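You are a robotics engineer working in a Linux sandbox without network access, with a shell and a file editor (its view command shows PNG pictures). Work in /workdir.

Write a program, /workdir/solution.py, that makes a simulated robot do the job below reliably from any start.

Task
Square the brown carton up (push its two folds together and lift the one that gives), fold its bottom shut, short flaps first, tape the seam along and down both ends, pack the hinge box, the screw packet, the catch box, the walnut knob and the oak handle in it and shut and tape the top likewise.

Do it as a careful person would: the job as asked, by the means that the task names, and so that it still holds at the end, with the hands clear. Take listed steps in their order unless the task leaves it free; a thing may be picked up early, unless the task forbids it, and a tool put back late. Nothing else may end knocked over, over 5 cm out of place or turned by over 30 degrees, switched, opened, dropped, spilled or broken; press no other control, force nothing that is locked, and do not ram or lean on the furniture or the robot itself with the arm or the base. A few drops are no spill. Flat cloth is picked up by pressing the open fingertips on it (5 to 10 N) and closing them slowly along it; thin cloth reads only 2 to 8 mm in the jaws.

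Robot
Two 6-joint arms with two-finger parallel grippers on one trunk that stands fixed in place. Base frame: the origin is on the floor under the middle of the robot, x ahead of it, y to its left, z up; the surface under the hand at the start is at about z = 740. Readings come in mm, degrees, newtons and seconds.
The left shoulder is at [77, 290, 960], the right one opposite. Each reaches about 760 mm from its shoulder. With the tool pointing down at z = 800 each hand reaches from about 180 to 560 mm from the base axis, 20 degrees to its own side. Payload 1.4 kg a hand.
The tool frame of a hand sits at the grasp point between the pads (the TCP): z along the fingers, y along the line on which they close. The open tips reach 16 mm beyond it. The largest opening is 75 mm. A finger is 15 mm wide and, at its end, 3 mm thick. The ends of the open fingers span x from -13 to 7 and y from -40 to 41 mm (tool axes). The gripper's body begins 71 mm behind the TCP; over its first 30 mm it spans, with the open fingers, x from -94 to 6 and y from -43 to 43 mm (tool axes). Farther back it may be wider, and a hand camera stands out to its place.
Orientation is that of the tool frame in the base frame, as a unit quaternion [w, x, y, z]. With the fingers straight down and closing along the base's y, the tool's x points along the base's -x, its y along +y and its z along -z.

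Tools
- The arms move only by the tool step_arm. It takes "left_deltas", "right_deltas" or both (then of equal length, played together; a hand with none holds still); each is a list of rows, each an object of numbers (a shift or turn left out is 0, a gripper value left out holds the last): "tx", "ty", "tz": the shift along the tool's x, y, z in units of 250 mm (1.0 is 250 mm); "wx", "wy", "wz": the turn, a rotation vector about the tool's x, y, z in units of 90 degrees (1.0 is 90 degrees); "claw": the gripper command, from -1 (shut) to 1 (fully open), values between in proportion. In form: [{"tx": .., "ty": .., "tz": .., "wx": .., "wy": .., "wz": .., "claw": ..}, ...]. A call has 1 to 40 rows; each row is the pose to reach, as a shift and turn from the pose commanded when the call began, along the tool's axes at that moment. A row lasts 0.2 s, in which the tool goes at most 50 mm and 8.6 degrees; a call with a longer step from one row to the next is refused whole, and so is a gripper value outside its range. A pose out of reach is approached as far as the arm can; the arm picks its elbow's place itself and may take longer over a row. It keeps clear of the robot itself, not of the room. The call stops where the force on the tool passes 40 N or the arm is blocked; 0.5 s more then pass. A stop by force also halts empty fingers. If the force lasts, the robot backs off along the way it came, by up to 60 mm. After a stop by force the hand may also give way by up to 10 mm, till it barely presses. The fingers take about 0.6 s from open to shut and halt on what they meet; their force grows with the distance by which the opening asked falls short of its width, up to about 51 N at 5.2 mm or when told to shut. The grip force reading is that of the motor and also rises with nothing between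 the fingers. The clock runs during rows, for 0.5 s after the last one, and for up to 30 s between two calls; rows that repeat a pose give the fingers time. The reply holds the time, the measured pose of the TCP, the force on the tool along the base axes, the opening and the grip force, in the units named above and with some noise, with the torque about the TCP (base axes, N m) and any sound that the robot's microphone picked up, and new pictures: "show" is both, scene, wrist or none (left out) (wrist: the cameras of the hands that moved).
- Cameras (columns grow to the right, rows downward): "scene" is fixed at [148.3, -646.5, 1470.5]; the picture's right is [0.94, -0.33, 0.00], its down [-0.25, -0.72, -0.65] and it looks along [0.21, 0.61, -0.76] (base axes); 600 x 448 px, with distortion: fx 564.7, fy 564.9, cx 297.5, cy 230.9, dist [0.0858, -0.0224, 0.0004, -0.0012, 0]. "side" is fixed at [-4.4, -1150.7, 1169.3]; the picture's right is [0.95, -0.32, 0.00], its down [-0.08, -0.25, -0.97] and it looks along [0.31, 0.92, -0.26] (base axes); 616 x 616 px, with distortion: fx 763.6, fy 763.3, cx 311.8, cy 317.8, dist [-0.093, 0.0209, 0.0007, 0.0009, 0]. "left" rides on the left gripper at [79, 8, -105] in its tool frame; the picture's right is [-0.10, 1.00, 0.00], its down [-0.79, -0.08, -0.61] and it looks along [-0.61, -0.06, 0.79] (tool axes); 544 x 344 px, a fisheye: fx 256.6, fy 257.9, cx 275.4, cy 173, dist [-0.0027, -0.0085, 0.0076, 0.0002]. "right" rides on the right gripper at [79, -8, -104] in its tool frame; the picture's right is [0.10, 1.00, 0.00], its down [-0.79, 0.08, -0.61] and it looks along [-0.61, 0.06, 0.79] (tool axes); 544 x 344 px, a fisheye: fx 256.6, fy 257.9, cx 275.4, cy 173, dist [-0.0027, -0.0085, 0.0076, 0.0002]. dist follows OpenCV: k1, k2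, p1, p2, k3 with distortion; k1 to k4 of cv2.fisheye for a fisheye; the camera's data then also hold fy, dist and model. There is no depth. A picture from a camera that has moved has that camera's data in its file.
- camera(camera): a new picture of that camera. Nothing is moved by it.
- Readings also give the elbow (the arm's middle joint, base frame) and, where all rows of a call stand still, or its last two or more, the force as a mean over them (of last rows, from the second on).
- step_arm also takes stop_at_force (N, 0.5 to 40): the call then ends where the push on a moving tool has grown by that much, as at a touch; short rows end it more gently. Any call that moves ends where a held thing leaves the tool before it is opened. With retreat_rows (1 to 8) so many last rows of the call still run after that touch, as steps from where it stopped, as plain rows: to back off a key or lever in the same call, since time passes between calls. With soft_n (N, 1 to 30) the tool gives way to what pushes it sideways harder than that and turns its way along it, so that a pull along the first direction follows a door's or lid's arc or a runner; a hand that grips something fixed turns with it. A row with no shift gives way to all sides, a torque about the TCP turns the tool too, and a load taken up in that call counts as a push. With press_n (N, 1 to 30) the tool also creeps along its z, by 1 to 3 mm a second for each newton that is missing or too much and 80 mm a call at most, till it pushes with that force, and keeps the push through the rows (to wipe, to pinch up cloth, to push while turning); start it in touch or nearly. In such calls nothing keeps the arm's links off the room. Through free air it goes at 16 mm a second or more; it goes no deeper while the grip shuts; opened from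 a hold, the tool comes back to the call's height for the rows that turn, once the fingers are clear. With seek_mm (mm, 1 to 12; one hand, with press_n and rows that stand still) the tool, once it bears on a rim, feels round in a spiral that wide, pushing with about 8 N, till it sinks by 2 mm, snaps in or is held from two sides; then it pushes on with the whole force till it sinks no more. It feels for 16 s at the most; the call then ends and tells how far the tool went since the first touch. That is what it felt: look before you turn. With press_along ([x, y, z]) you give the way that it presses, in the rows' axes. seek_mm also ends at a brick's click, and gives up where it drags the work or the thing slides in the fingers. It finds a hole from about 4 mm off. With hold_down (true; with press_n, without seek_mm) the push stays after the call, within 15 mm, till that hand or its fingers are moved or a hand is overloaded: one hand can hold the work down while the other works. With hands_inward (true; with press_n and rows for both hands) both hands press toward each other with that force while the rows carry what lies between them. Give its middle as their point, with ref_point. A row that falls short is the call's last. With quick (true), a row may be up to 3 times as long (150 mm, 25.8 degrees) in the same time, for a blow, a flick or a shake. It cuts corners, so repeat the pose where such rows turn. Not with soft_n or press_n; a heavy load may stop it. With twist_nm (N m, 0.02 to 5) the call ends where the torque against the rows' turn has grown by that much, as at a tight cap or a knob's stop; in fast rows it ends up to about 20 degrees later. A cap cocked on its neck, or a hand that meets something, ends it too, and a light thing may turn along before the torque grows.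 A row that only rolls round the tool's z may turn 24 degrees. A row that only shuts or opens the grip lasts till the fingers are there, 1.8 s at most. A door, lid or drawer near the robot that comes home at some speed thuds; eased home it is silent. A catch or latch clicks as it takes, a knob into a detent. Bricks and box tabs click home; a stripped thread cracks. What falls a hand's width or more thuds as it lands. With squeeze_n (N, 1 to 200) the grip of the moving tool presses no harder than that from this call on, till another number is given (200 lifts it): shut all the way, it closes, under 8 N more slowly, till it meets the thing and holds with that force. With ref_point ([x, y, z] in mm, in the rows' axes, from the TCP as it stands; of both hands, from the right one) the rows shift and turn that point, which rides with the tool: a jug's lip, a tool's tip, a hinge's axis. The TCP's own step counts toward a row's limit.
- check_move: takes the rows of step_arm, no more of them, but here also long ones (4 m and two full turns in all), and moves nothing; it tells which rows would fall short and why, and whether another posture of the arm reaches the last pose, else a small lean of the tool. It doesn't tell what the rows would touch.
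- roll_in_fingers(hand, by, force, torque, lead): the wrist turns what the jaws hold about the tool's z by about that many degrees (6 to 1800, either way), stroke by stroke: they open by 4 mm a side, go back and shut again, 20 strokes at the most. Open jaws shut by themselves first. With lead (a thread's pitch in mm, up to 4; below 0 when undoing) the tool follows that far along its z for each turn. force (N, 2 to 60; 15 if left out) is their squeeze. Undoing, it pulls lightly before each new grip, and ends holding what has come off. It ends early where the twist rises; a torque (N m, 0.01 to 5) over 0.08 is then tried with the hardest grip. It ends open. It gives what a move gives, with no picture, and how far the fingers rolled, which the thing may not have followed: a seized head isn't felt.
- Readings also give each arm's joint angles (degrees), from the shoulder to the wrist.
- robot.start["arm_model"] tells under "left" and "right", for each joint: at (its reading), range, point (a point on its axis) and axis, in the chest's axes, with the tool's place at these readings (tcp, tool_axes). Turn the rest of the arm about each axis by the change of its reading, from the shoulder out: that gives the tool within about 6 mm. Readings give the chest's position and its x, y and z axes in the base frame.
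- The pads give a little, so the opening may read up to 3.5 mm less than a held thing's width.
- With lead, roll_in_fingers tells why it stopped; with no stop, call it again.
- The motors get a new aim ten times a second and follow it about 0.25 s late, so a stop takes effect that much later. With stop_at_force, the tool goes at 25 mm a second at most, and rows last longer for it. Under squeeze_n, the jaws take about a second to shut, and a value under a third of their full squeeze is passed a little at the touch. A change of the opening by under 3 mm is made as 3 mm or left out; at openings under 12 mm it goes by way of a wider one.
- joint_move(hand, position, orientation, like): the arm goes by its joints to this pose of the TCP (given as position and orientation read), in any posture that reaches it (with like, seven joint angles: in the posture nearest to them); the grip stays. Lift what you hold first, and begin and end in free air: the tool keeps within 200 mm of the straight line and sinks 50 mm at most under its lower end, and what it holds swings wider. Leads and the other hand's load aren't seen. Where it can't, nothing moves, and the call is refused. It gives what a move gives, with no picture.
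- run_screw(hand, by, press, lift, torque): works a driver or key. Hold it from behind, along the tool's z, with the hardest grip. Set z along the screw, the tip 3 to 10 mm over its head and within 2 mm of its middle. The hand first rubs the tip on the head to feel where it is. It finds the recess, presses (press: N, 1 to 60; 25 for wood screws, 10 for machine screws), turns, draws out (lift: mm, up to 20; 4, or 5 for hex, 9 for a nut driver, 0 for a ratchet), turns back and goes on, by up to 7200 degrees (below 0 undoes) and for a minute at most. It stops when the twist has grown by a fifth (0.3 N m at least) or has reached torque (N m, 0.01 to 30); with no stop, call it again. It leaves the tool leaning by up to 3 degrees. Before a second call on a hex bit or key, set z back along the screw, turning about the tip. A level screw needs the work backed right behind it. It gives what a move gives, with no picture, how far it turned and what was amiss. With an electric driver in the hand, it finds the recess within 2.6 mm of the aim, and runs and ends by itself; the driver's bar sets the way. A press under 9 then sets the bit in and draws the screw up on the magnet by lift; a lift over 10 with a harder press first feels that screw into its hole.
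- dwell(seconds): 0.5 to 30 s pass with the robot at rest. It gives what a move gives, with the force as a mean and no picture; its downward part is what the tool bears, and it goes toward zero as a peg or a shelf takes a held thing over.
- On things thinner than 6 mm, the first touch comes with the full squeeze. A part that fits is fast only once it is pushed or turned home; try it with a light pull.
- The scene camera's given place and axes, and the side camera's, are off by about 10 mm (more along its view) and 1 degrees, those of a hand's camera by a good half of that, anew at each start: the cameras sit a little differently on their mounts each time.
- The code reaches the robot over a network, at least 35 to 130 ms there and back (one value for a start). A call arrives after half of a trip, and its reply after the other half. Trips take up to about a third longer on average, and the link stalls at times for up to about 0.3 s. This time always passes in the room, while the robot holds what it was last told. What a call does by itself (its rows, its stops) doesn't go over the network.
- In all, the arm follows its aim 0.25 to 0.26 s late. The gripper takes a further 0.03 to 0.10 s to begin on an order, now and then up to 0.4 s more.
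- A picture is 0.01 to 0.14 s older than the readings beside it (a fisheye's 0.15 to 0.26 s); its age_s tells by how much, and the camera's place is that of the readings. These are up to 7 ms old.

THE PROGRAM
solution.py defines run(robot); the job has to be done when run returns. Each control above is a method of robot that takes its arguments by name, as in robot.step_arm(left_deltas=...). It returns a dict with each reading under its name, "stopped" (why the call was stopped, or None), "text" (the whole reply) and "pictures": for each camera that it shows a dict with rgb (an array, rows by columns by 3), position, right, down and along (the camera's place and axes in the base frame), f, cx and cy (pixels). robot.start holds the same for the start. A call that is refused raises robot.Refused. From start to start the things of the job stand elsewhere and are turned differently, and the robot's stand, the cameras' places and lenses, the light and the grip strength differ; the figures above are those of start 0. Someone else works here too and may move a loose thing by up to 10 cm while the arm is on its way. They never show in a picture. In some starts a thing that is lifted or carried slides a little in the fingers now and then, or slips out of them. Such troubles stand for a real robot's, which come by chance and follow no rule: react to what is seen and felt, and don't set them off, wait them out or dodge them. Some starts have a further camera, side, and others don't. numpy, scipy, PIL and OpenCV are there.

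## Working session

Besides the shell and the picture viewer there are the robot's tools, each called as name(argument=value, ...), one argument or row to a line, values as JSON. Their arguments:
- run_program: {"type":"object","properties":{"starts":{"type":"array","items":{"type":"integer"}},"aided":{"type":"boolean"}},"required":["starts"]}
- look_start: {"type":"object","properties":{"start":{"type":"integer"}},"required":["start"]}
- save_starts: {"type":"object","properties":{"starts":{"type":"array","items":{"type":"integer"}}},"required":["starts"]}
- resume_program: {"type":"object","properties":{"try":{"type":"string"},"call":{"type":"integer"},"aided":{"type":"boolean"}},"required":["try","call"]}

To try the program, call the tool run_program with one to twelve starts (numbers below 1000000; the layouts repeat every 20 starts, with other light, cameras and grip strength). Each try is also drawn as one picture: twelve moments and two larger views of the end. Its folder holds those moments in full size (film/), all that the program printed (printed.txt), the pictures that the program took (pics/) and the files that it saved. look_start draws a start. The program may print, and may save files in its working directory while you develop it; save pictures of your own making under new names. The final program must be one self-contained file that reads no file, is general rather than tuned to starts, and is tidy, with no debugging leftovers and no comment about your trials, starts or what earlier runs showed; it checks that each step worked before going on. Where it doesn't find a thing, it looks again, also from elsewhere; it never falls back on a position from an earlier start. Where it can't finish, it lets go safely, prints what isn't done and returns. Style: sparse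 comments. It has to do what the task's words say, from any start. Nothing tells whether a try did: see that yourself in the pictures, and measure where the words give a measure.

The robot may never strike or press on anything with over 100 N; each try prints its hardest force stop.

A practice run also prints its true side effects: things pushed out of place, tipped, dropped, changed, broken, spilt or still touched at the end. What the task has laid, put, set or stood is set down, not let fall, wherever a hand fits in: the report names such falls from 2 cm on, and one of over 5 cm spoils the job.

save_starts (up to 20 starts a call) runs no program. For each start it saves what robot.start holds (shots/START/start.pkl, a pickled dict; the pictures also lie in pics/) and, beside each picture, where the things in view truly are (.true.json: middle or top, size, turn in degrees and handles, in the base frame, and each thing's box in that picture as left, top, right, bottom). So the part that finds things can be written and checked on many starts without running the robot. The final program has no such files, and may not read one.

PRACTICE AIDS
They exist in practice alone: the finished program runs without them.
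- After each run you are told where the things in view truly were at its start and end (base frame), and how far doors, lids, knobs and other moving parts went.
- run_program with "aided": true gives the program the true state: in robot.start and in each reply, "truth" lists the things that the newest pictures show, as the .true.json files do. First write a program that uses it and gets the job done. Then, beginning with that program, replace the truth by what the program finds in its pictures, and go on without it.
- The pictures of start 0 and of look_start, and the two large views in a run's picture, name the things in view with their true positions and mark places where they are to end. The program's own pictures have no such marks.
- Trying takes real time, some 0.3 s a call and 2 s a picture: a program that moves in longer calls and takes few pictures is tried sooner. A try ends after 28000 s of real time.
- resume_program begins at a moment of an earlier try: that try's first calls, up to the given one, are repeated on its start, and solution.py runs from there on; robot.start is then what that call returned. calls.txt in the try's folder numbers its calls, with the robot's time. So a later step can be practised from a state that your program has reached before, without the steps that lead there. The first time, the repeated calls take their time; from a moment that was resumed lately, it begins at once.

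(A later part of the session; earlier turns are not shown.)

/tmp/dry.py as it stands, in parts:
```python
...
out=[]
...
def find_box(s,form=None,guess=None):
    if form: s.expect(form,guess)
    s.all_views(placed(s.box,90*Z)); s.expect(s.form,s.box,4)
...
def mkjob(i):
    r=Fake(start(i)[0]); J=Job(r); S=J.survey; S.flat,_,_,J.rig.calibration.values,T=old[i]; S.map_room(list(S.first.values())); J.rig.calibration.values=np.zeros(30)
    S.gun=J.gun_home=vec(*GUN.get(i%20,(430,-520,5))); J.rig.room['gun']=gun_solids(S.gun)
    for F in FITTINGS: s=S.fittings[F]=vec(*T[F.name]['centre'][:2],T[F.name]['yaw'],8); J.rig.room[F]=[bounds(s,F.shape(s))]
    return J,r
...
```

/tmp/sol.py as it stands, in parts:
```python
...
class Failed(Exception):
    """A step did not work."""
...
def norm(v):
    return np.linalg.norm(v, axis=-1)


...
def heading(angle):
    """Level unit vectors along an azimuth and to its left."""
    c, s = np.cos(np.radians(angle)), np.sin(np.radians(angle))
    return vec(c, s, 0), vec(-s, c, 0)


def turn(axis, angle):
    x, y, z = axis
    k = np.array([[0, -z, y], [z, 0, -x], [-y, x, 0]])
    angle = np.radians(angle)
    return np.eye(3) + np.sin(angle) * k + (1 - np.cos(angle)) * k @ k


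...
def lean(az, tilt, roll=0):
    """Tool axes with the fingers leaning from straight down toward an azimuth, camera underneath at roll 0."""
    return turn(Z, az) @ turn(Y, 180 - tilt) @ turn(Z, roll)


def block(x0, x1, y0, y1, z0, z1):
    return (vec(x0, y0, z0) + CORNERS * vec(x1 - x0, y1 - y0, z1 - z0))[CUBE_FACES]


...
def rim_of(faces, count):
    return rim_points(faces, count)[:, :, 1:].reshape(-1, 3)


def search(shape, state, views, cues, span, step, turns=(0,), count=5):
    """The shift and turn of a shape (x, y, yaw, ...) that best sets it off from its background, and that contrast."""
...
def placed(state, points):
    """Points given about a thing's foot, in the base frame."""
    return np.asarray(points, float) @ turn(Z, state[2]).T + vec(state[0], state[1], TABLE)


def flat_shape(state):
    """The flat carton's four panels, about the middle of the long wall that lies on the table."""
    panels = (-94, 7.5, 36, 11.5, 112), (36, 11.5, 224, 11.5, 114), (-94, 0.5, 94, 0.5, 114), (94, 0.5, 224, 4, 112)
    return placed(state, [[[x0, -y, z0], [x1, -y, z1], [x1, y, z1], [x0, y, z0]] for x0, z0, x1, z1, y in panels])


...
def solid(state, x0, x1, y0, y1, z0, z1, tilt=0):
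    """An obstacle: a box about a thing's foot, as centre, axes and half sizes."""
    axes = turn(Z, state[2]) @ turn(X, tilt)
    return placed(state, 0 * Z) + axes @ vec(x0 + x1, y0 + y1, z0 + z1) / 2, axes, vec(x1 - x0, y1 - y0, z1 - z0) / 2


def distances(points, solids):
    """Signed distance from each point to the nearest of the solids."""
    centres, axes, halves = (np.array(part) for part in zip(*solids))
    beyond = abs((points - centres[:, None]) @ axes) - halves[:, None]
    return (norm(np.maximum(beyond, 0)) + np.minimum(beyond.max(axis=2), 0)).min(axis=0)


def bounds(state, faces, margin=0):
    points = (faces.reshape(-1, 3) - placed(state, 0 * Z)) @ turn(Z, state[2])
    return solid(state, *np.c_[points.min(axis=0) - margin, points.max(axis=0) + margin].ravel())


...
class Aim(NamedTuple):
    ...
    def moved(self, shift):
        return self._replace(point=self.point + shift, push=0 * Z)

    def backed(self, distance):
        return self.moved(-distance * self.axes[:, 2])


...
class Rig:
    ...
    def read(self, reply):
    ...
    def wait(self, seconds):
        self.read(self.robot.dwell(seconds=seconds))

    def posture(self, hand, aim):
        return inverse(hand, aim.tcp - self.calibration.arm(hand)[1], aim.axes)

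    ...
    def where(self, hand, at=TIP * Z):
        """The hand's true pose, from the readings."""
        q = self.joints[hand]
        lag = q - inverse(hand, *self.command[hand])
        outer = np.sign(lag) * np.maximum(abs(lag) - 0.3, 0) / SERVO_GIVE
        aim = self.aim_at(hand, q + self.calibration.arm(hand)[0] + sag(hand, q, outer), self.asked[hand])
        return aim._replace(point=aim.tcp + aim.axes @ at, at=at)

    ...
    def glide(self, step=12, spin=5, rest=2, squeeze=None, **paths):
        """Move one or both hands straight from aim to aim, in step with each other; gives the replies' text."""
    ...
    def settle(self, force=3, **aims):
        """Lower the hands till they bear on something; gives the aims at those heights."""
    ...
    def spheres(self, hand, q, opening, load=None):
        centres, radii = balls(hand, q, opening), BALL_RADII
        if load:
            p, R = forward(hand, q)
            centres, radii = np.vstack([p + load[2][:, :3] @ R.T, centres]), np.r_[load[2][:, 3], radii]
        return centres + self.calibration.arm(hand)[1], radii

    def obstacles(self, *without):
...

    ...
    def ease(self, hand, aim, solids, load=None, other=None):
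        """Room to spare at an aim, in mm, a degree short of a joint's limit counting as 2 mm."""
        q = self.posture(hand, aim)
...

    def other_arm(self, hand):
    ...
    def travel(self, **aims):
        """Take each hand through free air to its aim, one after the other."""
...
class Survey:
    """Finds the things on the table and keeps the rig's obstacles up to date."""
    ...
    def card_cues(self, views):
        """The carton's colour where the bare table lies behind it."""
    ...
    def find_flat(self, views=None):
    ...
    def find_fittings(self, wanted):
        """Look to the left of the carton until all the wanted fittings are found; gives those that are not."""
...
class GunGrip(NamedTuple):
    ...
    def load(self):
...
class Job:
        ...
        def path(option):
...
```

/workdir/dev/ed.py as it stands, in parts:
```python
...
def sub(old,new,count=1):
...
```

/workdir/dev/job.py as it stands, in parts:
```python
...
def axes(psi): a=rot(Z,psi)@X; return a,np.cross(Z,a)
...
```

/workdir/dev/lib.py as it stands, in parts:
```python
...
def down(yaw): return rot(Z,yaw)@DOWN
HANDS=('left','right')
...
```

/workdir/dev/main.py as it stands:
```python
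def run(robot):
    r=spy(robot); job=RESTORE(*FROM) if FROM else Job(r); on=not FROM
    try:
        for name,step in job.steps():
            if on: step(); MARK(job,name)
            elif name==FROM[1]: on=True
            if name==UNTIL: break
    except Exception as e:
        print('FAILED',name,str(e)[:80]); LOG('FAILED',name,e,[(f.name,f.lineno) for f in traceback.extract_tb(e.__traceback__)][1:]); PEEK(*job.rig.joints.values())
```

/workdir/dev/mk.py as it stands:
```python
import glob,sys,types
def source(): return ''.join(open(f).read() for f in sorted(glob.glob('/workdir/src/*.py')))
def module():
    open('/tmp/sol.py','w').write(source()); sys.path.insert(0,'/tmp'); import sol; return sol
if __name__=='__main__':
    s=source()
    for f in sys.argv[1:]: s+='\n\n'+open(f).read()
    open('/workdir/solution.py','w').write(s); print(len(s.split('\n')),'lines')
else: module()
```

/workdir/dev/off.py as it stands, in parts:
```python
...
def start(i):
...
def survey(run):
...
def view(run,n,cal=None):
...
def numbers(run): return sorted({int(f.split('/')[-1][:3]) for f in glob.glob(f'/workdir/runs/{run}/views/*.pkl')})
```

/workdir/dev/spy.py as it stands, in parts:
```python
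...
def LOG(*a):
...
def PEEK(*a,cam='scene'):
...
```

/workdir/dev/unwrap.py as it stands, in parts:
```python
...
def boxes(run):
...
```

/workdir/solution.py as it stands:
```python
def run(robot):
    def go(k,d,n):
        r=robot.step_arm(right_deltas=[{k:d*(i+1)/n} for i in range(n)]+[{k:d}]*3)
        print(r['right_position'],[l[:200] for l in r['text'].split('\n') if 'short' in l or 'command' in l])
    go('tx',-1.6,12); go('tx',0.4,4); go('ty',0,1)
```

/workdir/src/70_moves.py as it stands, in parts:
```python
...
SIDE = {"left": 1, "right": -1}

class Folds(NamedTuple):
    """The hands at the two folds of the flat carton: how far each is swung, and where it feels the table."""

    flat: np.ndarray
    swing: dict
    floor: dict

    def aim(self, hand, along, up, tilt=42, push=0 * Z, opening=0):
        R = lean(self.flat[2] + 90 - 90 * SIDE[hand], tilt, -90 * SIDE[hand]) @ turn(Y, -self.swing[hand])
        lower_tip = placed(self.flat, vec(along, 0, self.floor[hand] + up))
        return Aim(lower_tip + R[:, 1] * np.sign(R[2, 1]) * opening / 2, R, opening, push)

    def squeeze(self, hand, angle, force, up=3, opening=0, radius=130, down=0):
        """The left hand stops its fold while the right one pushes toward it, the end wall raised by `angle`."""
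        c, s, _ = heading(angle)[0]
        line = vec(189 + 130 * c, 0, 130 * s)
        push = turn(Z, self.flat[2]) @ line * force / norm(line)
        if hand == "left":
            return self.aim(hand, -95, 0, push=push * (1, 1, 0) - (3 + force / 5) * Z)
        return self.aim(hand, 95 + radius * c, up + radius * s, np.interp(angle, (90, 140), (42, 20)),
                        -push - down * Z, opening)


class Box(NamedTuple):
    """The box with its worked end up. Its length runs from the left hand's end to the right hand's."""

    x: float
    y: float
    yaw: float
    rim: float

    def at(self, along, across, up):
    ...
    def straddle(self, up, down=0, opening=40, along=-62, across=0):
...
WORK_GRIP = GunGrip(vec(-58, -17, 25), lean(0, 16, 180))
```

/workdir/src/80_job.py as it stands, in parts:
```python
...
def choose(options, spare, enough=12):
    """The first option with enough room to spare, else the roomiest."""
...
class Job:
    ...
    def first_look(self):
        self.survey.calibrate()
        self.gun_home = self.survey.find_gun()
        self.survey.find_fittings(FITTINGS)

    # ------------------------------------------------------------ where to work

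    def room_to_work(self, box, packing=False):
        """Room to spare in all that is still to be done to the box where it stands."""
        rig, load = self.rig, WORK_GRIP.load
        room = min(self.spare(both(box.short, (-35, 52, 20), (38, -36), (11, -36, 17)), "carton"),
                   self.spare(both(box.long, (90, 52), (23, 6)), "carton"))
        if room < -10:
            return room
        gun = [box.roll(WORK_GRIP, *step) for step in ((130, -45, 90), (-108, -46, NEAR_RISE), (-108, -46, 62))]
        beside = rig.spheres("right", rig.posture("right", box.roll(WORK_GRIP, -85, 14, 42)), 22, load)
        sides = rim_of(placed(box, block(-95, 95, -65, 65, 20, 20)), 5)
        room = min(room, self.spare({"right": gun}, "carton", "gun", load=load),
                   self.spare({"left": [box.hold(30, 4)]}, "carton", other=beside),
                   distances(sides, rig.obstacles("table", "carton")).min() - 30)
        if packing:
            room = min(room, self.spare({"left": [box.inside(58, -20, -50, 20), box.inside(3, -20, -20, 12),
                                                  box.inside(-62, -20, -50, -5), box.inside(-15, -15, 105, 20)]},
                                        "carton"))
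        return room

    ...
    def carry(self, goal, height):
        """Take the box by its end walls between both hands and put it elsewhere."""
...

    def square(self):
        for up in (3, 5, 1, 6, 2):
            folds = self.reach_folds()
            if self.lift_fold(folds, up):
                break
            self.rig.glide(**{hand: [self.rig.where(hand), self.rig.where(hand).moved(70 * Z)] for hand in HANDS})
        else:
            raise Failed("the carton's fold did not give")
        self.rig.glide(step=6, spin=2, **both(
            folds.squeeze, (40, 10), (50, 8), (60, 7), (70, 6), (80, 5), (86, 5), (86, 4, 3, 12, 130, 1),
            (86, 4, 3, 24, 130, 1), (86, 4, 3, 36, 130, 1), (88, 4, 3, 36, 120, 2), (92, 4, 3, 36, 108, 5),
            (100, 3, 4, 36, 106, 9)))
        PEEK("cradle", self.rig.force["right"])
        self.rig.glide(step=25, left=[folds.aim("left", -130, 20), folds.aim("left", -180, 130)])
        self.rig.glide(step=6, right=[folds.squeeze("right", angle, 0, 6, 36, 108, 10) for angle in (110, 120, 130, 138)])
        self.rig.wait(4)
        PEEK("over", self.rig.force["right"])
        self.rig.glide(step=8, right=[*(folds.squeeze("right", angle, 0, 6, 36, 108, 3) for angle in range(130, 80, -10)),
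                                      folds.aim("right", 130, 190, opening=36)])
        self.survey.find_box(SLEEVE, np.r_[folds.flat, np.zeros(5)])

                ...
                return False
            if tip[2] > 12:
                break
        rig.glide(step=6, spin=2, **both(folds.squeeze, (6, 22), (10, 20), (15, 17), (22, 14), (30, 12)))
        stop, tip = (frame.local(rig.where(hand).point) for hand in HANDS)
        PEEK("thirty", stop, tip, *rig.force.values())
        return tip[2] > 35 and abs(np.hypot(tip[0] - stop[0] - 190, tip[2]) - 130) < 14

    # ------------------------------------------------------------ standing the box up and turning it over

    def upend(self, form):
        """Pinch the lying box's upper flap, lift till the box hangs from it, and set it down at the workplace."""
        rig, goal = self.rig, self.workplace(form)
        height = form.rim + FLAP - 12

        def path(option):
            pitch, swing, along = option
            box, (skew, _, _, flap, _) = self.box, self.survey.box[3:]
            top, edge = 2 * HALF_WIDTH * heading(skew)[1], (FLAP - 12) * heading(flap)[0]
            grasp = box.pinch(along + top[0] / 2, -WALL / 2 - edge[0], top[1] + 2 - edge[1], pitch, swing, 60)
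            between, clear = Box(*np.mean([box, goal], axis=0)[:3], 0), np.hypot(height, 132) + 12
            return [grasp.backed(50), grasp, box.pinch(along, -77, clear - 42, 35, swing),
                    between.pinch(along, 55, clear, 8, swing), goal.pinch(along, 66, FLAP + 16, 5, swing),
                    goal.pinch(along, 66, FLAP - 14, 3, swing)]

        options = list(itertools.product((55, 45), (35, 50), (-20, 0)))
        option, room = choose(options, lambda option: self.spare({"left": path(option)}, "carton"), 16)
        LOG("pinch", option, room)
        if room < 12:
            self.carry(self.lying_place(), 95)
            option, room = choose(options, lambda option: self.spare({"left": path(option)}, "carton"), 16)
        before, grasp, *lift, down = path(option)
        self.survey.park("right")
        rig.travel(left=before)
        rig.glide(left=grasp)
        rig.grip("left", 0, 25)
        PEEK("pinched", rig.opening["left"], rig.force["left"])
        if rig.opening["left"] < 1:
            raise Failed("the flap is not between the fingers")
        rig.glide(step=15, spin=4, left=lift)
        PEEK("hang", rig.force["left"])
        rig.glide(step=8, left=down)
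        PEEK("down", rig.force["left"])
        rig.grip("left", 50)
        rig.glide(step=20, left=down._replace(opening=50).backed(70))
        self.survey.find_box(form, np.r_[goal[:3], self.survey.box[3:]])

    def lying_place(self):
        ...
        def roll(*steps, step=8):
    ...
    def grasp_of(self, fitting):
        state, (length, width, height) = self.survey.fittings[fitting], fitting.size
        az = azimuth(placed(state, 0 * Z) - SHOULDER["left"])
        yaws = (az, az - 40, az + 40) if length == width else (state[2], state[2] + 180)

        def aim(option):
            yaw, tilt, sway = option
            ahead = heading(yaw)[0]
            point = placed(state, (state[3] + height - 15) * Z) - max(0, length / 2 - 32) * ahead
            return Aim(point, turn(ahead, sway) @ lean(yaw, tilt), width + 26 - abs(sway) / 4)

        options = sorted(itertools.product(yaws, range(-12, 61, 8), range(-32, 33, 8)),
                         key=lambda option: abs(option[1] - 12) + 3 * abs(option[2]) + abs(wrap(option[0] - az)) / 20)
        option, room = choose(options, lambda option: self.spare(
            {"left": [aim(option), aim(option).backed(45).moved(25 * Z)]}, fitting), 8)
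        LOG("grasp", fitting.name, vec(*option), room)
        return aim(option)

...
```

View /workdir/v/m.png

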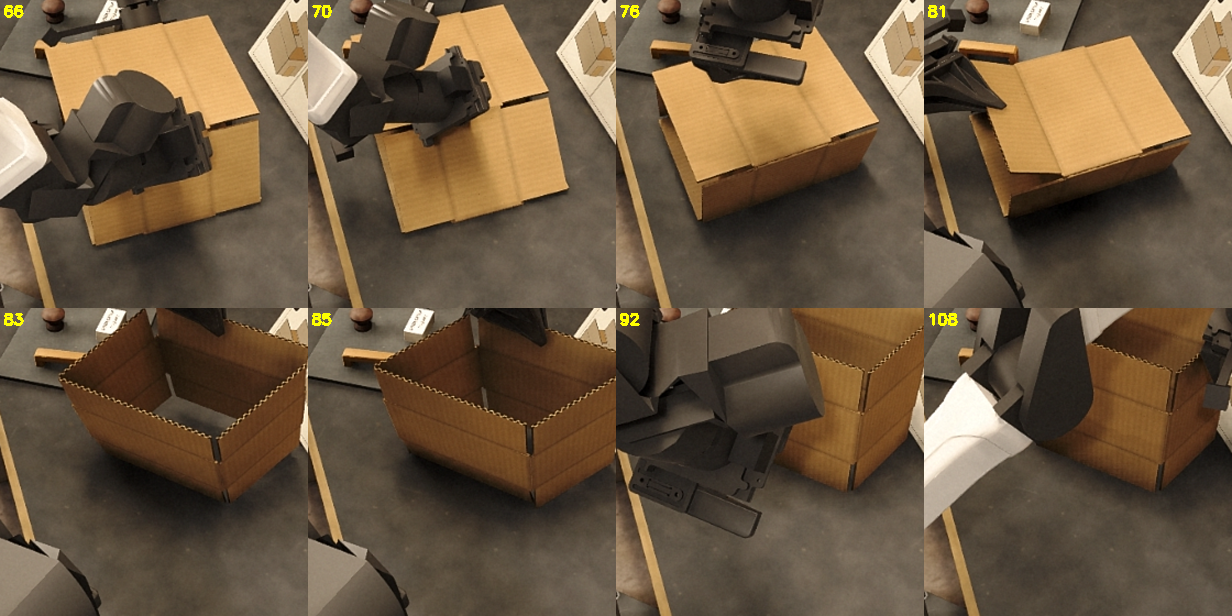

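run_program(
  starts=[1],
  aided=true,
)

```text
start 1: the program ran to its end; ended at 5 s after 3 calls; force stops 0; side effects: none; picture: runs/069_start1/film.png
truly, at the start (base frame, mm): brown carton middle [423.0, -116.0, 742.0], turned -93.0 degrees; hinge box middle [612.0, 183.0, 761.0], turned -51.0 degrees; brown carton inside top [381.0, -114.0, 808.0], turned -93.0 degrees; screw packet middle [549.0, 113.0, 763.0], turned -40.0 degrees; catch box middle [477.0, 187.0, 759.0], turned -47.0 degrees; walnut knob middle [535.0, 262.0, 765.0], turned -135.0 degrees; oak handle middle [441.0, 288.0, 760.0], turned -129.0 degrees; brown carton front bottom flap middle [342.0, -112.0, 742.0], turned to 0.0 degrees (shut 90.0, open 0.0); brown carton left bottom flap middle [347.0, -82.0, 748.0], turned to 0.0 degrees (shut 90.0, open 0.0); brown carton back bottom flap middle [335.0, -241.0, 750.0], turned to 0.0 degrees (shut 90.0, open 0.0); brown carton left wall middle [424.0, -86.0, 748.0], turned to 2.0 degrees (shut 90.0, open 0.0); brown carton back wall middle [417.0, -245.0, 750.0], turned to 178.0 degrees (shut 90.0, open 0.0); brown carton right bottom flap middle [338.0, -272.0, 744.0], turned to -0.0 degrees (shut 90.0, open 0.0); brown carton right wall middle [415.0, -276.0, 744.0], turned to 2.0 degrees (shut 90.0, open 0.0); brown carton left top flap middle [502.0, -89.0, 748.0], turned to 0.0 degrees (shut 90.0, open 0.0); brown carton front top flap middle [504.0, -120.0, 742.0], turned to 0.0 degrees (shut 90.0, open 0.0)
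truly, at the end (base frame, mm): brown carton middle [423.0, -116.0, 742.0], turned -93.0 degrees; hinge box middle [612.0, 183.0, 761.0], turned -51.0 degrees; brown carton inside top [381.0, -114.0, 808.0], turned -93.0 degrees; screw packet middle [549.0, 113.0, 763.0], turned -40.0 degrees; catch box middle [477.0, 187.0, 759.0], turned -47.0 degrees; walnut knob middle [535.0, 262.0, 765.0], turned -135.0 degrees; oak handle middle [441.0, 288.0, 760.0], turned -129.0 degrees; brown carton front bottom flap middle [342.0, -112.0, 742.0], turned to 0.0 degrees (shut 90.0, open 0.0); brown carton left bottom flap middle [347.0, -82.0, 748.0], turned to 0.0 degrees (shut 90.0, open 0.0); brown carton back bottom flap middle [335.0, -241.0, 750.0], turned to 0.0 degrees (shut 90.0, open 0.0); brown carton left wall middle [424.0, -86.0, 748.0], turned to 2.0 degrees (shut 90.0, open 0.0); brown carton back wall middle [417.0, -245.0, 750.0], turned to 178.0 degrees (shut 90.0, open 0.0); brown carton right bottom flap middle [338.0, -272.0, 744.0], turned to -0.0 degrees (shut 90.0, open 0.0); brown carton right wall middle [415.0, -276.0, 744.0], turned to 2.0 degrees (shut 90.0, open 0.0); brown carton front top flap middle [504.0, -120.0, 742.0], turned to 0.0 degrees (shut 90.0, open 0.0); brown carton left top flap middle [502.0, -89.0, 748.0], turned to 0.0 degrees (shut 90.0, open 0.0)
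truly, parts that move: brown carton front bottom flap turns from 90 (shut) to 0 (open) degrees: 0 at the start, 0 to 0 on the way, 0 at the end; brown carton left bottom flap turns from 90 (shut) to 0 (open) degrees: 0 at the start, 0 to 0 on the way, 0 at the end; brown carton back bottom flap turns from 90 (shut) to 0 (open) degrees: 0 at the start, 0 to 0 on the way, 0 at the end; brown carton left wall turns from 90 (shut) to 0 (open) degrees: 2 at the start, 2 to 2 on the way, 2 at the end; brown carton back wall turns from 90 (shut) to 0 (open) degrees: 178 at the start, 178 to 178 on the way, 178 at the end; brown carton right bottom flap turns from 90 (shut) to 0 (open) degrees: -0 at the start, -0 to -0 on the way, -0 at the end; brown carton right wall turns from 90 (shut) to 0 (open) degrees: 2 at the start, 2 to 2 on the way, 2 at the end; brown carton left top flap turns from 90 (shut) to 0 (open) degrees: 0 at the start, 0 to 0 on the way, 0 at the end
[453.8, -160.2, 953.9] ['right hand out of reach, approached as far as the arm can: row 3 (row 3: joint 4 at its end (1 is at the shoulder); short by 6.0 mm and 0.0 degrees)']
[355.2, -162.0, 951.9] []
[355.2, -162.0, 951.9] []
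```

```bash
cd /workdir && cat dev/fake.py; cat /tmp/dry.py; python3 - <<'E'
import sys; sys.path.insert(0,'dev')
from off import *
F=pickle.load(open('/tmp/first.pkl','rb'))
print(type(F),[type(x) for x in F[0]])
for i in range(20):
    s,T=start(i); c=T['brown carton']; b=T.get('fittings board',{}); g=T.get('blue tape gun',{})
    print(i,c['centre'][:2],c['yaw'],F[i][1],b.get('centre'),b.get('yaw'),b.get('size') if i==3 else '',g.get('centre'),g.get('yaw'))
E
```

```text
from off import *
class Fake:
    """kinematic robot without pictures"""
    class Refused(Exception): pass
    def __init__(s,start): s.start=start; s.P={h:tool(start,h) for h in HANDS}; s.o={h:75 for h in HANDS}; s.n=0; s.rows=0; s.log=[]
    def reply(s):
        r=dict(text='heard: snap',stopped=None); s.n+=1
        for h,(p,R) in s.P.items():
            x,y,z,w=Rotation.from_matrix(R).as_quat(); r.update({h+'_position':p,h+'_orientation':[w,x,y,z],h+'_opening':s.o[h],h+'_wrist_force':[0,0,0]})
        return r
    def step_arm(s,**k):
        L={}
        for h in HANDS:
            p0,R0=s.P[h]
            for r in k.get(h+'_deltas',[]):
                s.P[h]=p0+R0@vec(r['tx'],r['ty'],r['tz'])*250,R0@turn_by(90*vec(r['wx'],r['wy'],r['wz'])); s.o[h]=37.5*(r['claw']+1); L.setdefault(h,[]).append(inverse(h,*s.P[h]))
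        s.rows+=max(map(len,L.values())); s.log.append(L); return s.reply()
    def dwell(s,**k): return s.reply()
    def camera(s,camera): s.n+=1; return s.start
import sys; sys.path.insert(0,'/workdir/dev')
from fake import *
old=pickle.load(open('/tmp/first.pkl','rb'))
GUN={0:(329,-476,-7),1:(438,-567,22),2:(519,-542,-1),3:(406,-487,-2),5:(525,-449,9),6:(471,-483,24),7:(69,-518,-21),8:(443,-552,20)}
out=[]
def L(*a):
    if a[0] in('swing','workplace','pinch','ready','shift','grasp'): out.append(' '.join(f'{x:.0f}' if isinstance(x,float) else str(tuple(x)[:3]) if isinstance(x,Box) else str(x.round()) if isinstance(x,np.ndarray) else str(x)[:5] if isinstance(x,str) else str(x) for x in a))
sol.LOG=L; sol.PEEK=lambda *a:None
Rig.settle=lambda s,force=3,**a:(s.glide(**a),a)[1]
Rig.look=lambda s,n,l=None: View(n,l,s.joints,dict(s.opening),s.calibration) if l else None
g0=Rig.grip
def grip(s,h,o,sq=None): g0(s,h,o,sq); s.opening[h]=max(o,22); return 22
Rig.grip=grip
def find_box(s,form=None,guess=None):
    if form: s.expect(form,guess)
    s.all_views(placed(s.box,90*Z)); s.expect(s.form,s.box,4)
Survey.find_box=find_box; Survey.find_flat=lambda s:s.flat; Survey.find_gun=lambda s:s.gun
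Survey.match_gun=Survey.match_fitting=lambda *a:True
l0=Job.lift_fold; Job.lift_fold=lambda *a:l0(*a) or True
def mkjob(i):
    r=Fake(start(i)[0]); J=Job(r); S=J.survey; S.flat,_,_,J.rig.calibration.values,T=old[i]; S.map_room(list(S.first.values())); J.rig.calibration.values=np.zeros(30)
    S.gun=J.gun_home=vec(*GUN.get(i%20,(430,-520,5))); J.rig.room['gun']=gun_solids(S.gun)
    for F in FITTINGS: s=S.fittings[F]=vec(*T[F.name]['centre'][:2],T[F.name]['yaw'],8); J.rig.room[F]=[bounds(s,F.shape(s))]
    return J,r
if __name__=='__main__':
  for i in map(int,sys.argv[1:]):
    t=time.time(); J,r=mkjob(i); out.clear()
    try:
        for n,f in J.steps():
            if n!='look round': f()
    except Failed as e:
        import traceback; out.append(f'FAILED {n} {e} {[(f.name,f.lineno) for f in traceback.extract_tb(e.__traceback__)][1:4]}')
    print(i,round(time.time()-t),'s',r.n,r.rows,'|',' | '.join(out).replace('. ',' ').replace('.]',']').replace('  ',' '))
<class 'dict'> [<class 'numpy.ndarray'>, <class 'numpy.ndarray'>, <class 'numpy.ndarray'>, <class 'numpy.ndarray'>, <class 'dict'>]
0 [326.0, -127.0] -79.0 [  8.7 124.9 -55.5] [354.0, 220.0, 744.0] -165.0  None None
1 [423.0, -116.0] -93.0 [174.8 408.6 -87.5] [515.0, 214.0, 744.0] -135.0  None None
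2 [403.0, -121.0] -77.0 [231.8 442.1 -90. ] [472.0, 235.0, 744.0] -10.0  None None
3 [397.0, -117.0] -92.0 [217.1 474.3 -91. ] [404.0, 214.0, 744.0] -36.0 [210.0, 300.0, 8.0] None None
4 [357.0, -202.0] -98.0 [123.4 420.2 -88.5] None None  None None
5 [418.0, -114.0] -79.0 [ 94.  468.5 -82.5] [365.0, 295.0, 744.0] 146.0  None None
6 [455.0, -164.0] -58.0 [216.4 443.5 -86. ] [433.0, 177.0, 744.0] -139.0  None None
7 [351.0, -203.0] -151.0 [ 523.8  356.6 -130. ] None None  None None
8 [465.0, -179.0] -92.0 [250.1 445.8 -92.5] None None  None None
9 [334.0, -55.0] -65.0 [109.9 520.5 -83. ] None None  None None
10 [390.0, -185.0] -111.0 [321.4 436.5 -97.5] [508.0, 159.0, 744.0] -123.0  None None
11 [404.0, -106.0] -79.0 [200.4 408.9 -88. ] None None  None None
12 [394.0, -131.0] -107.0 [122.1 432.1 -83.5] None None  None NoneTraceback (most recent call last):
  File "<stdin>", line 6, in <module>
KeyError: 'brown carton'
```

```bash
cd /workdir && cat > /tmp/e.py <<'E'
import sys; sys.path.insert(0,'/workdir/dev')
from ed import *
s=open('/workdir/src/70_moves.py').read()
a,b=s.index('class Folds'),s.index('class Box')
s=s[:a]+'''class Fold(NamedTuple):
    """A hand at its fold of the flat carton: where it feels the table, and its stance."""

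    hand: str
    flat: np.ndarray
    floor: float = 2
    tilt: float = 42
    swing: float = 0
    across: float = 0

    def aim(self, along, up, push=0 * Z, opening=0, steeper=0):
        side = SIDE[self.hand]
        R = lean(self.flat[2] + 90 - 90 * side, self.tilt - steeper, -90 * side) @ turn(Y, -self.swing)
        lower_tip = placed(self.flat, vec(along, self.across, self.floor + up))
        return Aim(lower_tip + R[:, 1] * np.sign(R[2, 1]) * opening / 2, R, opening, push)

    def outside(self, gap, up):
        return self.aim(65 - SIDE[self.hand] * (160 + gap), up)

    def squeeze(self, angle, force, up=3, opening=0, radius=130, down=0):
        """The left hand stops its fold while the right one pushes toward it, the end wall raised by `angle`."""
        c, s, _ = heading(angle)[0]
        line = vec(189 + 130 * c, 0, 130 * s)
        push = turn(Z, self.flat[2]) @ line * force / norm(line)
        if self.hand == "left":
            return self.aim(-95, 0, push * (1, 1, 0) - (2 + force / 4) * Z)
        return self.aim(95 + radius * c, up + radius * s, -push - down * Z, opening, np.interp(angle, (90, 140), (0, 22)))


'''+s[b:]
open('/workdir/src/70_moves.py','w').write(s)
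s=open('/workdir/src/80_job.py').read()
a,b=s.index('    def square(self)'),s.index('    # ------------------------------------------------------------ standing')
s=s[:a]+'''    def room_to_square(self, flat):
        left, right = Fold("left", flat), Fold("right", flat)
        poses = {"left": [left.outside(18, 0), left.outside(18, 50), left.squeeze(0, 28)],
                 "right": [right.outside(18, 0), right.outside(18, 50), right.squeeze(0, 28), right.squeeze(90, 5),
                           right.squeeze(138, 0, 6, 36, 108, 10)]}
        swept = rim_of(placed(flat, block(-125, 224, -114, 114, 4, 4)[4:5]), 8)
        room = distances(swept, self.rig.obstacles("table", "carton")).min() - 5
        pinch = Box(*flat, 0).pinch(-20, -102, 132, 45, 35, 60)
        return room if room < 0 else min(room, self.spare(poses, "carton"),
                                         self.spare({"left": [pinch, pinch.backed(50)]}, "carton") - 8)

    def place_flat(self):
        """Slide the flat carton between both hands to where they have room to square it."""
        rig, flat = self.rig, self.survey.find_flat()
        LOG("room to square", self.room_to_square(flat))
        if self.room_to_square(flat) >= 6:
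            return
        spots = [vec(x, y, yaw) for x in range(360, 450, 20) for y in range(-190, -50, 20) for yaw in range(-104, -70, 8)]
        goal, room = choose(sorted(spots, key=lambda spot: norm((spot - flat) * (1, 1, 2))), self.room_to_square, 13)
        LOG("flat goal", goal, room)
        stances = sorted(itertools.product((30, 15, 42, 0, -15), range(-45, 46, 15), (0, -40, 40, -80, 80)),
                         key=lambda stance: abs(stance[0] - 30) + abs(stance[1]) + abs(stance[2]))

        def spare(fold):
            return self.spare({fold.hand: [fold.outside(14, 0), fold.outside(14, 50),
                                           fold._replace(flat=goal).outside(14, 0)]}, "carton")

        folds = [choose([Fold(hand, flat, 2, *stance) for stance in stances], spare, 10) for hand in HANDS]
        LOG("stances", [(*fold[3:], round(room)) for fold, room in folds])
        folds = self.reach_folds([fold for fold, _ in folds], 14)
        self.squeeze(folds, (0, 0), (0, 6))
        rig.glide(step=8, **{fold.hand: [fold._replace(flat=spot).squeeze(0, 6) for spot in np.linspace(flat, goal, 5)]
                             + [fold._replace(flat=goal).outside(*step) for step in ((8, 3), (14, 50))] for fold in folds})
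        rig.room["carton"], self.survey.flat = [bounds(goal, flat_shape(goal))], goal
        self.survey.find_flat()

    def reach_folds(self, folds, gap):
        self.rig.travel(**{fold.hand: fold.outside(gap, 50) for fold in folds})
        felt = self.rig.settle(**{fold.hand: fold.outside(gap, 4) for fold in folds})
        folds = [fold._replace(floor=felt[fold.hand].point[2] - TABLE) for fold in folds]
        LOG("floor", *[fold.floor for fold in folds], *self.rig.force.values())
        if max(fold.floor for fold in folds) > 10:
            raise Failed("the fingertips did not reach the table beside the carton")
        self.rig.glide(step=5, **{fold.hand: fold.outside(gap - 4, 2 - SIDE[fold.hand]) for fold in folds})
        return folds

    def squeeze(self, folds, *steps):
        """Gives the way from the left fingertips to the right ones, in the carton's axes."""
        self.rig.glide(step=6, spin=2, **{fold.hand: [fold.squeeze(*step) for step in steps] for fold in folds})
        return (self.rig.where("right").point - self.rig.where("left").point) @ turn(Z, folds[0].flat[2])

    def lift_fold(self, folds, up):
        """Push the folds together, `up` mm over the table, and lift. Pushed off its crease, a fold stays locked."""
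        before = self.squeeze(folds, (0, 0, up), (0, 10, up))
        PEEK("push", up, before, self.rig.where("right").point[2] - TABLE - folds[1].floor, *self.rig.force.values())
        for force, rise in ((18, 1), (25, 4), (30, 8)):
            if before[0] < 308:
                return False
            before = self.squeeze(folds, (0, force, up + rise))
            PEEK("push", force, before, *self.rig.force.values())
        rising = (0, 29, up + 13), (8, 22), (12, 19), (17, 16), (23, 14), (30, 12)
        after = self.squeeze(folds, *rising)
        PEEK("thirty", norm(before) - norm(after), after, *self.rig.force.values())
        if 4 < norm(before) - norm(after) < 20:
            return True
        self.squeeze(folds, (15, 10), (0, 6))
        return False

    def square(self):
        rig = self.rig
        self.place_flat()
        for up in (4.5, 6.5, 2.5, 8, 5):
            folds = left, right = self.reach_folds([Fold(hand, self.survey.flat) for hand in HANDS], 18)
            if self.lift_fold(folds, up):
                break
            self.back_off()
            self.place_flat()
        else:
            raise Failed("the carton's fold did not give")
        self.squeeze(folds, (40, 10), (50, 8), (60, 7), (70, 6), (80, 5), (86, 5), (86, 4, 3, 12, 130, 1),
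                     (86, 4, 3, 24, 130, 1), (86, 4, 3, 36, 130, 1), (88, 4, 3, 36, 120, 2), (92, 4, 3, 36, 108, 5),
                     (100, 3, 4, 36, 106, 9))
        PEEK("cradle", rig.force["right"])
        rig.glide(step=25, left=[left.outside(25, 20), left.outside(60, 80), left.outside(125, 120)])
        rig.glide(step=6, right=[right.squeeze(angle, 0, 6, 36, 108, 10) for angle in (110, 120, 130, 138)])
        rig.wait(6)
        PEEK("over", rig.force["right"])
        rig.glide(step=8, right=[*(right.squeeze(angle, 0, 6, 36, 108, 3) for angle in range(130, 80, -10)),
                                 right.squeeze(76, 0, 18, 36, 112), right.aim(150, 190, opening=36)])
        self.survey.find_box(SLEEVE, np.r_[left.flat, -5, np.zeros(4)])

    def back_off(self):
        rig = self.rig
        for hand in HANDS:
            here = rig.where(hand)
            ways = [here.backed(back).moved(up * Z) for back, up in ((40, 45), (70, 0), (0, 50), (25, 0), (0, 0))]
            way = choose(ways, lambda aim: rig.ease(hand, aim, rig.room["body"], rig.load[hand], rig.other_arm(hand)), 0)[0]
            rig.glide(**{hand: [here, way]})

'''+s[b:]
open('/workdir/src/80_job.py','w').write(s)
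sub('''        self.survey.find_fittings(FITTINGS)
''','''        self.survey.find_fittings(FITTINGS)
        self.rig.room["board"] = [solid(state, -62, 62, -62, 62, 0, 8) for state in self.survey.fittings.values()]
''')
sub('''aim(option).backed(45).moved(25 * Z)]}, fitting), 8)''','''aim(option).backed(45).moved(25 * Z)]}, fitting, "board"), 8)''')
sub('''            between, clear = Box(*np.mean([box, goal], axis=0)[:3], 0), np.hypot(height, 132) + 12
            return [grasp.backed(50), grasp, box.pinch(along, -77, clear - 42, 35, swing),
                    between.pinch(along, 55, clear, 8, swing), goal.pinch(along, 66, FLAP + 16, 5, swing),
                    goal.pinch(along, 66, FLAP - 14, 3, swing)]
''','''            along += top[0] / 2
            between, diagonal = Box(*np.mean([box, goal], axis=0)[:3], 0), vec(top[1], height - 2, 0)
            landing = [turn(Z, tilt) @ diagonal + vec(-top[1] / 2 - tilt / 2, -form.rim, 0) for tilt in (20, 13, 6, 0)]
            return [grasp.backed(50), grasp, box.pinch(along, -77, norm(diagonal) - 30, 35, swing),
                    between.pinch(along, 10, norm(diagonal) + 14, 8, swing),
                    goal.pinch(along, landing[0][0], landing[0][1] + 18, 3, swing),
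                    *(goal.pinch(along, across, up, 3, swing) for across, up, _ in landing)]
''')
sub('''        before, grasp, *lift, down = path(option)
''','''        before, grasp, *way = path(option)
''')
sub('rig.glide(step=15, spin=4, left=lift)','rig.glide(step=15, spin=4, left=way[:3])')
sub('rig.glide(step=8, left=down)','rig.glide(step=8, left=way[3:])')
sub('''        rig.glide(step=20, left=down._replace(opening=50).backed(70))
        self.survey.find_box(form, np.r_[goal[:3], self.survey.box[3:]])
''','''        rig.glide(step=20, left=way[-1]._replace(opening=50).backed(70))
        self.survey.find_box(form, np.r_[goal[:3], self.survey.box[3:]])
        LOG("room to work", self.room_to_work(self.box, form == UPRIGHT))
        if self.room_to_work(self.box, form == UPRIGHT) < min(6, self.room_to_work(goal, form == UPRIGHT) - 6):
            self.carry(goal, form.rim - 25)
''')
sub('''        beside = rig.spheres("right", rig.posture("right", box.roll(WORK_GRIP, -85, 14, 42)), 22, load)
''','')
sub('''                   self.spare({"left": [box.hold(30, 4)]}, "carton", other=beside),
                   distances(sides, rig.obstacles("table", "carton")).min() - 30)
''','''                   distances(sides, rig.obstacles("table", "carton", "board")).min() - 30,
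                   distances(sides - 16 * Z, rig.obstacles("table", "carton")).min())
        for hold, step in ((box.straddle(5), (40, 17, 72)), (box.hold(90, 40), (-85, 14, 42)), (box.hold(20, 4), (-85, 14, 42))):
            beside = rig.spheres("right", rig.posture("right", box.roll(WORK_GRIP, *step)), 22, load)
            room = min(room, self.spare({"left": [hold]}, "carton", other=beside))
''')
E
python3 /tmp/e.py; cp /tmp/dry.py dev/dry.py; cp /tmp/first.pkl dev/first.pkl
sed -i "s#/tmp/first.pkl#/workdir/dev/first.pkl#; s/'swing','workplace'/'room to square','flat goal','stances','workplace'/; s/Survey.match_gun=Survey.match_fitting=/Survey.confirm_fitting=Survey.match_gun=Survey.match_fitting=/; s/3:(406,-487,-2),/3:(406,-487,-2),4:(340,-502,-18),/; s/^    return J,r/    J.rig.room['board']=[solid(s,-62,62,-62,62,0,8) for s in S.fittings.values()]\n    return J,r/" dev/dry.py
cat > /tmp/a.py <<'E'
import sys; sys.path.insert(0,'/workdir/dev')
from dry import *
J,r=mkjob(3); rig=J.rig
for box in (Box(478,-81,-48.6,162),Box(389,-130,-46,162),Box(429,-102,-43.5,99)):
  o=[]
  for hold, step in ((box.straddle(5), (40, 17, 72)), (box.hold(90, 40), (-85, 14, 42)), (box.hold(20, 4), (-85, 14, 42)),(box.hold(20,4),(-100,-40,62))):
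    beside = rig.spheres("right", rig.posture("right", box.roll(WORK_GRIP, *step)), 22, WORK_GRIP.load)
    o.append(J.spare({"left": [hold]}, "carton", other=beside))
  print(vec(*o),J.room_to_work(box))
for i in range(20):
    J,r=mkjob(i); out.clear(); t=time.time()
    try: J.square()
    except Failed as e: out.append(str(e))
    print(i,J.survey.flat.round(),round(time.time()-t),*out)
E
python3 /tmp/a.py | cut -c1-200
```

```text
[ 60.  -57.  -19.2  -1.3] -25.02382159611862
[57.  55.8 23.8 23.2] 23.82044476834406
[57.3 57.  22.3 23.2] 19.793451325791608
0 [420. -90. -88.] 1 room  -16 flat  [420. -90. -88.] 11 stanc [(30, 0, 0, 14), (15, 0, 0, 15)]
1 [ 416. -118.  -92.] 0 room  12
2 [ 400. -110.  -88.] 0 room  -27 flat  [ 400. -110.  -88.] 14 stanc [(30, 0, 0, 14), (30, 0, 0, 13)]
3 [ 360. -110. -104.] 1 room  -13 flat  [ 360. -110. -104.] 11 stanc [(30, 0, 0, 14), (15, 0, 0, 15)]
4 [ 420. -110.  -88.] 1 room  -24 flat  [ 420. -110.  -88.] 11 stanc [(30, 0, 0, 14), (-15, 0, 80, 4)]
5 [400. -90. -96.] 1 room  -23 flat  [400. -90. -96.] 14 stanc [(30, 0, 0, 14), (15, 0, 0, 15)]
6 [ 360. -170. -104.] 1 room  -2 flat  [ 360. -170. -104.] 14 stanc [(30, 0, 0, 14), (-15, 0, 0, 15)]
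7 [ 380. -190. -104.] 1 room  -69 flat  [ 380. -190. -104.] -0 stanc [(30, 45, 0, 13), (-15, 0, 40, -26)]
8 [ 440. -110. -104.] 1 room  -18 flat  [ 440. -110. -104.] 14 stanc [(30, 0, 0, 14), (15, 0, 0, 14)]
9 [380. -70. -80.] 0 room  -17 flat  [380. -70. -80.] 14 stanc [(30, -15, 0, 14), (30, 0, 0, 14)]
10 [ 360. -150. -104.] 0 room  5 flat  [ 360. -150. -104.] 14 stanc [(42, 0, 0, 14), (30, 0, 0, 14)]
11 [ 360. -110. -104.] 1 room  -16 flat  [ 360. -110. -104.] 14 stanc [(30, 0, 0, 14), (30, 0, 0, 14)]
12 [ 386. -135. -106.] 0 room  14
13 [ 360. -150. -104.] 1 room  -66 flat  [ 360. -150. -104.] 14 stanc [(30, 15, 0, 14), (-15, 0, 0, 14)]
14 [ 360. -150. -104.] 1 room  -109 flat  [ 360. -150. -104.] 14 stanc [(30, 0, 0, 14), (-15, 0, 0, 14)]
15 [ 380. -110. -104.] 1 room  -18 flat  [ 380. -110. -104.] 14 stanc [(30, 0, 0, 14), (30, 0, 0, 14)]
16 [ 360.  -70. -104.] 0 room  -6 flat  [ 360.  -70. -104.] 14 stanc [(30, 0, 0, 14), (30, 0, 0, 14)]
17 [ 380. -110. -104.] 1 room  -13 flat  [ 380. -110. -104.] 14 stanc [(30, 0, 0, 14), (30, 15, 0, 14)]
18 [440. -90. -88.] 0 room  -32 flat  [440. -90. -88.] 14 stanc [(30, 0, 0, 14), (15, 0, 0, 15)]
19 [ 360. -150. -104.] 0 room  -13 flat  [ 360. -150. -104.] 14 stanc [(30, 0, 0, 14), (15, 0, 0, 15)]
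```

```bash
cd /workdir && cat > /tmp/a.py <<'E'
import sys; sys.path.insert(0,'/workdir/dev')
from dry import *
np.set_printoptions(precision=0)
for i in (0,2,3,5,8,9,11,13,15,16,17,18,19):
    J,r=mkjob(i); flat=J.survey.flat
    left, right = Fold("left", flat), Fold("right", flat)
    poses = {"left": [left.outside(18, 0), left.outside(18, 50), left.squeeze(0, 28),left.outside(125,120)],
                 "right": [right.outside(18, 0), right.outside(18, 50), right.squeeze(0, 28), right.squeeze(90, 5), right.squeeze(138, 0, 6, 36, 108, 10)]}
    swept = rim_of(placed(flat, block(-125, 224, -114, 114, 4, 4)[4:5]), 8)
    pinch = Box(*flat, 0).pinch(-20, -102, 132, 45, 35, 60)
    print(i,flat,*[vec(*[J.spare({h:[a]},'carton') for a in P]) for h,P in poses.items()],{k:round(distances(swept,J.rig.room[k]).min()) for k in('body','placard','gun','board')},round(J.spare({"left": [pinch, pinch.backed(50)]}, "carton")))
E
python3 /tmp/a.py | sed 's/\. / /g; s/  */ /g'
```

```text
0 [ 328 -123 -79.] [ 8 29 14 62.] [-13 18 -10 40 88.] {'body': 31, 'placard': 116, 'gun': 58, 'board': 38} -8
2 [ 393 -120 -76.] [14 64 14 82.] [-12 -24 -27 16 69.] {'body': 93, 'placard': 158, 'gun': 152, 'board': 47} 33
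3 [ 392 -117 -91.] [14 64 14 85.] [-13 23 -10 58 84.] {'body': 106, 'placard': 96, 'gun': 83, 'board': 36} 39
5 [ 409 -116 -78.] [14 64 14 93.] [-13 -22 -23 18 66.] {'body': 111, 'placard': 108, 'gun': 63, 'board': 103} 41
8 [ 454 -180 -91.] [14 64 14 80.] [-13 -18 -18 21 63.] {'body': 168, 'placard': 93, 'gun': 63, 'board': 165} 86
9 [329 -48 -64.] [-17 6 -10 23.] [ 9 -3 -9 27 75.] {'body': 22, 'placard': 52, 'gun': 181, 'board': 138} -3
11 [ 401 -113 -78.] [14 64 14 76.] [ -0 -12 -16 22 69.] {'body': 103, 'placard': 28, 'gun': 117, 'board': 25} 37
13 [ 461 -198 -104.] [-60 -63 -66 -71.] [-24 4 -21 53 75.] {'body': 137, 'placard': 11, 'gun': 16, 'board': 130} 98
15 [ 390 -119 -77.] [14 58 14 86.] [ -3 -13 -18 22 71.] {'body': 92, 'placard': 124, 'gun': 112, 'board': 46} 32
16 [282 -50 -90.] [14 21 14 61.] [14 22 14 71 71.] {'body': -1, 'placard': 182, 'gun': 190, 'board': 34} -19
17 [ 418 -154 -100.] [14 64 14 52.] [-13 28 -10 63 85.] {'body': 106, 'placard': 110, 'gun': 66, 'board': 50} 60
18 [ 455 -145 -86.] [14 64 14 89.] [-21 -32 -31 15 58.] {'body': 166, 'placard': 94, 'gun': 85, 'board': 118} 82
19 [ 364 -167 -84.] [14 63 14 88.] [-13 6 -10 31 83.] {'body': 73, 'placard': 71, 'gun': 72, 'board': 37} 14
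```

```bash
cd /workdir && cat > /tmp/a.py <<'E'
import sys; sys.path.insert(0,'/workdir/dev')
from unwrap import *
np.set_printoptions(precision=0)
def surv(run):
    l=[l for l in open(f'/workdir/runs/{run}/log.txt') if ' room [' in l][-1]; a=[vec(*map(float,x.split())) for x in re.findall(r'\[(.*?)\]',l)]
    S=Survey.__new__(Survey); S.placard,S.wall=a; return S
for run,r0 in (('066_start1',)*2,('067_start1','066_start1'),('068_start3',)*2):
    S=surv(r0); N=numbers(run)
    for n,b in boxes(run):
        if n<80 or n==190: continue
        form=INVERTED if n<190 else UPRIGHT
        V=[view(run,k) for k in [k for k in N if k<=n][-3:]]; C=S.card_cues(V); o=[]
        for i in range(4,8):
            sc=[]
            for a in (0,25,50,85):
                s=b.copy(); s[i]=a; sc.append(search(form.shape,s,V,C,0,4,count=12)[1])
            o.append(100*(vec(*sc)-max(sc)))
        print(n,b[4:],*o)
E
python3 /tmp/a.py | sed 's/\. / /g; s/  */ /g'
```

```text
93 [-4 -3 -6 1.] [ 0 -7 -6 -6.] [ 0 -1 -3 -4.] [ 0 -7 -11 -13.] [ 0 -5 -6 -6.]
121 [ -0 102 -8 85.] [ 0 -6 -9 -6.] [-4 -2 0 -1.] [ 0 -8 -18 -14.] [-9 -5 0 0.]
132 [49 92 47 80.] [-11 -10 0 -5.] [-6 -6 -3 0.] [-21 -20 0 -5.] [-10 -6 -4 0.]
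171 [77 80 80 80.] [-9 -8 -2 0.] [ -7 -10 -1 0.] [-10 -9 -3 0.] [-6 -6 -6 0.]
206 [ -3 -4 -10 1.] [ 0 -3 -4 -4.] [ 0 -4 -6 -6.] [ 0 -2 -5 -6.] [ 0 -2 -3 -3.]
289 [ 1 1 -12 -1.] [ 0 -8 -8 -8.] [ 0 -2 -6 -6.] [ 0 -7 -12 -10.] [ 0 -7 -6 -6.]
306 [ 0 85 -9 85.] [ 0 -6 -6 -4.] [ 0 -0 -1 -1.] [ 0 -6 -15 -12.] [-8 -4 0 -0.]
317 [51 82 47 82.] [-12 -9 0 -8.] [-10 -8 -5 0.] [-16 -12 0 -5.] [-10 -4 -4 0.]
356 [76 80 76 78.] [-10 -9 -4 0.] [ -9 -10 -2 0.] [-7 -7 -2 0.] [-8 -4 -3 0.]
92 [ -0 -4 -17 4.] [ 0 -7 -6 -8.] [-2 -0 0 0.] [-1 0 -3 -4.] [ 0 -7 -7 -7.]
121 [ 3 100 -14 85.] [ 0 -7 -6 -3.] [-5 -1 0 -2.] [ 0 -1 -6 -3.] [-7 -4 0 0.]
133 [51 99 50 82.] [-20 -16 0 -8.] [-6 -6 -3 0.] [-6 -3 -1 0.] [-13 -7 -3 0.]
```

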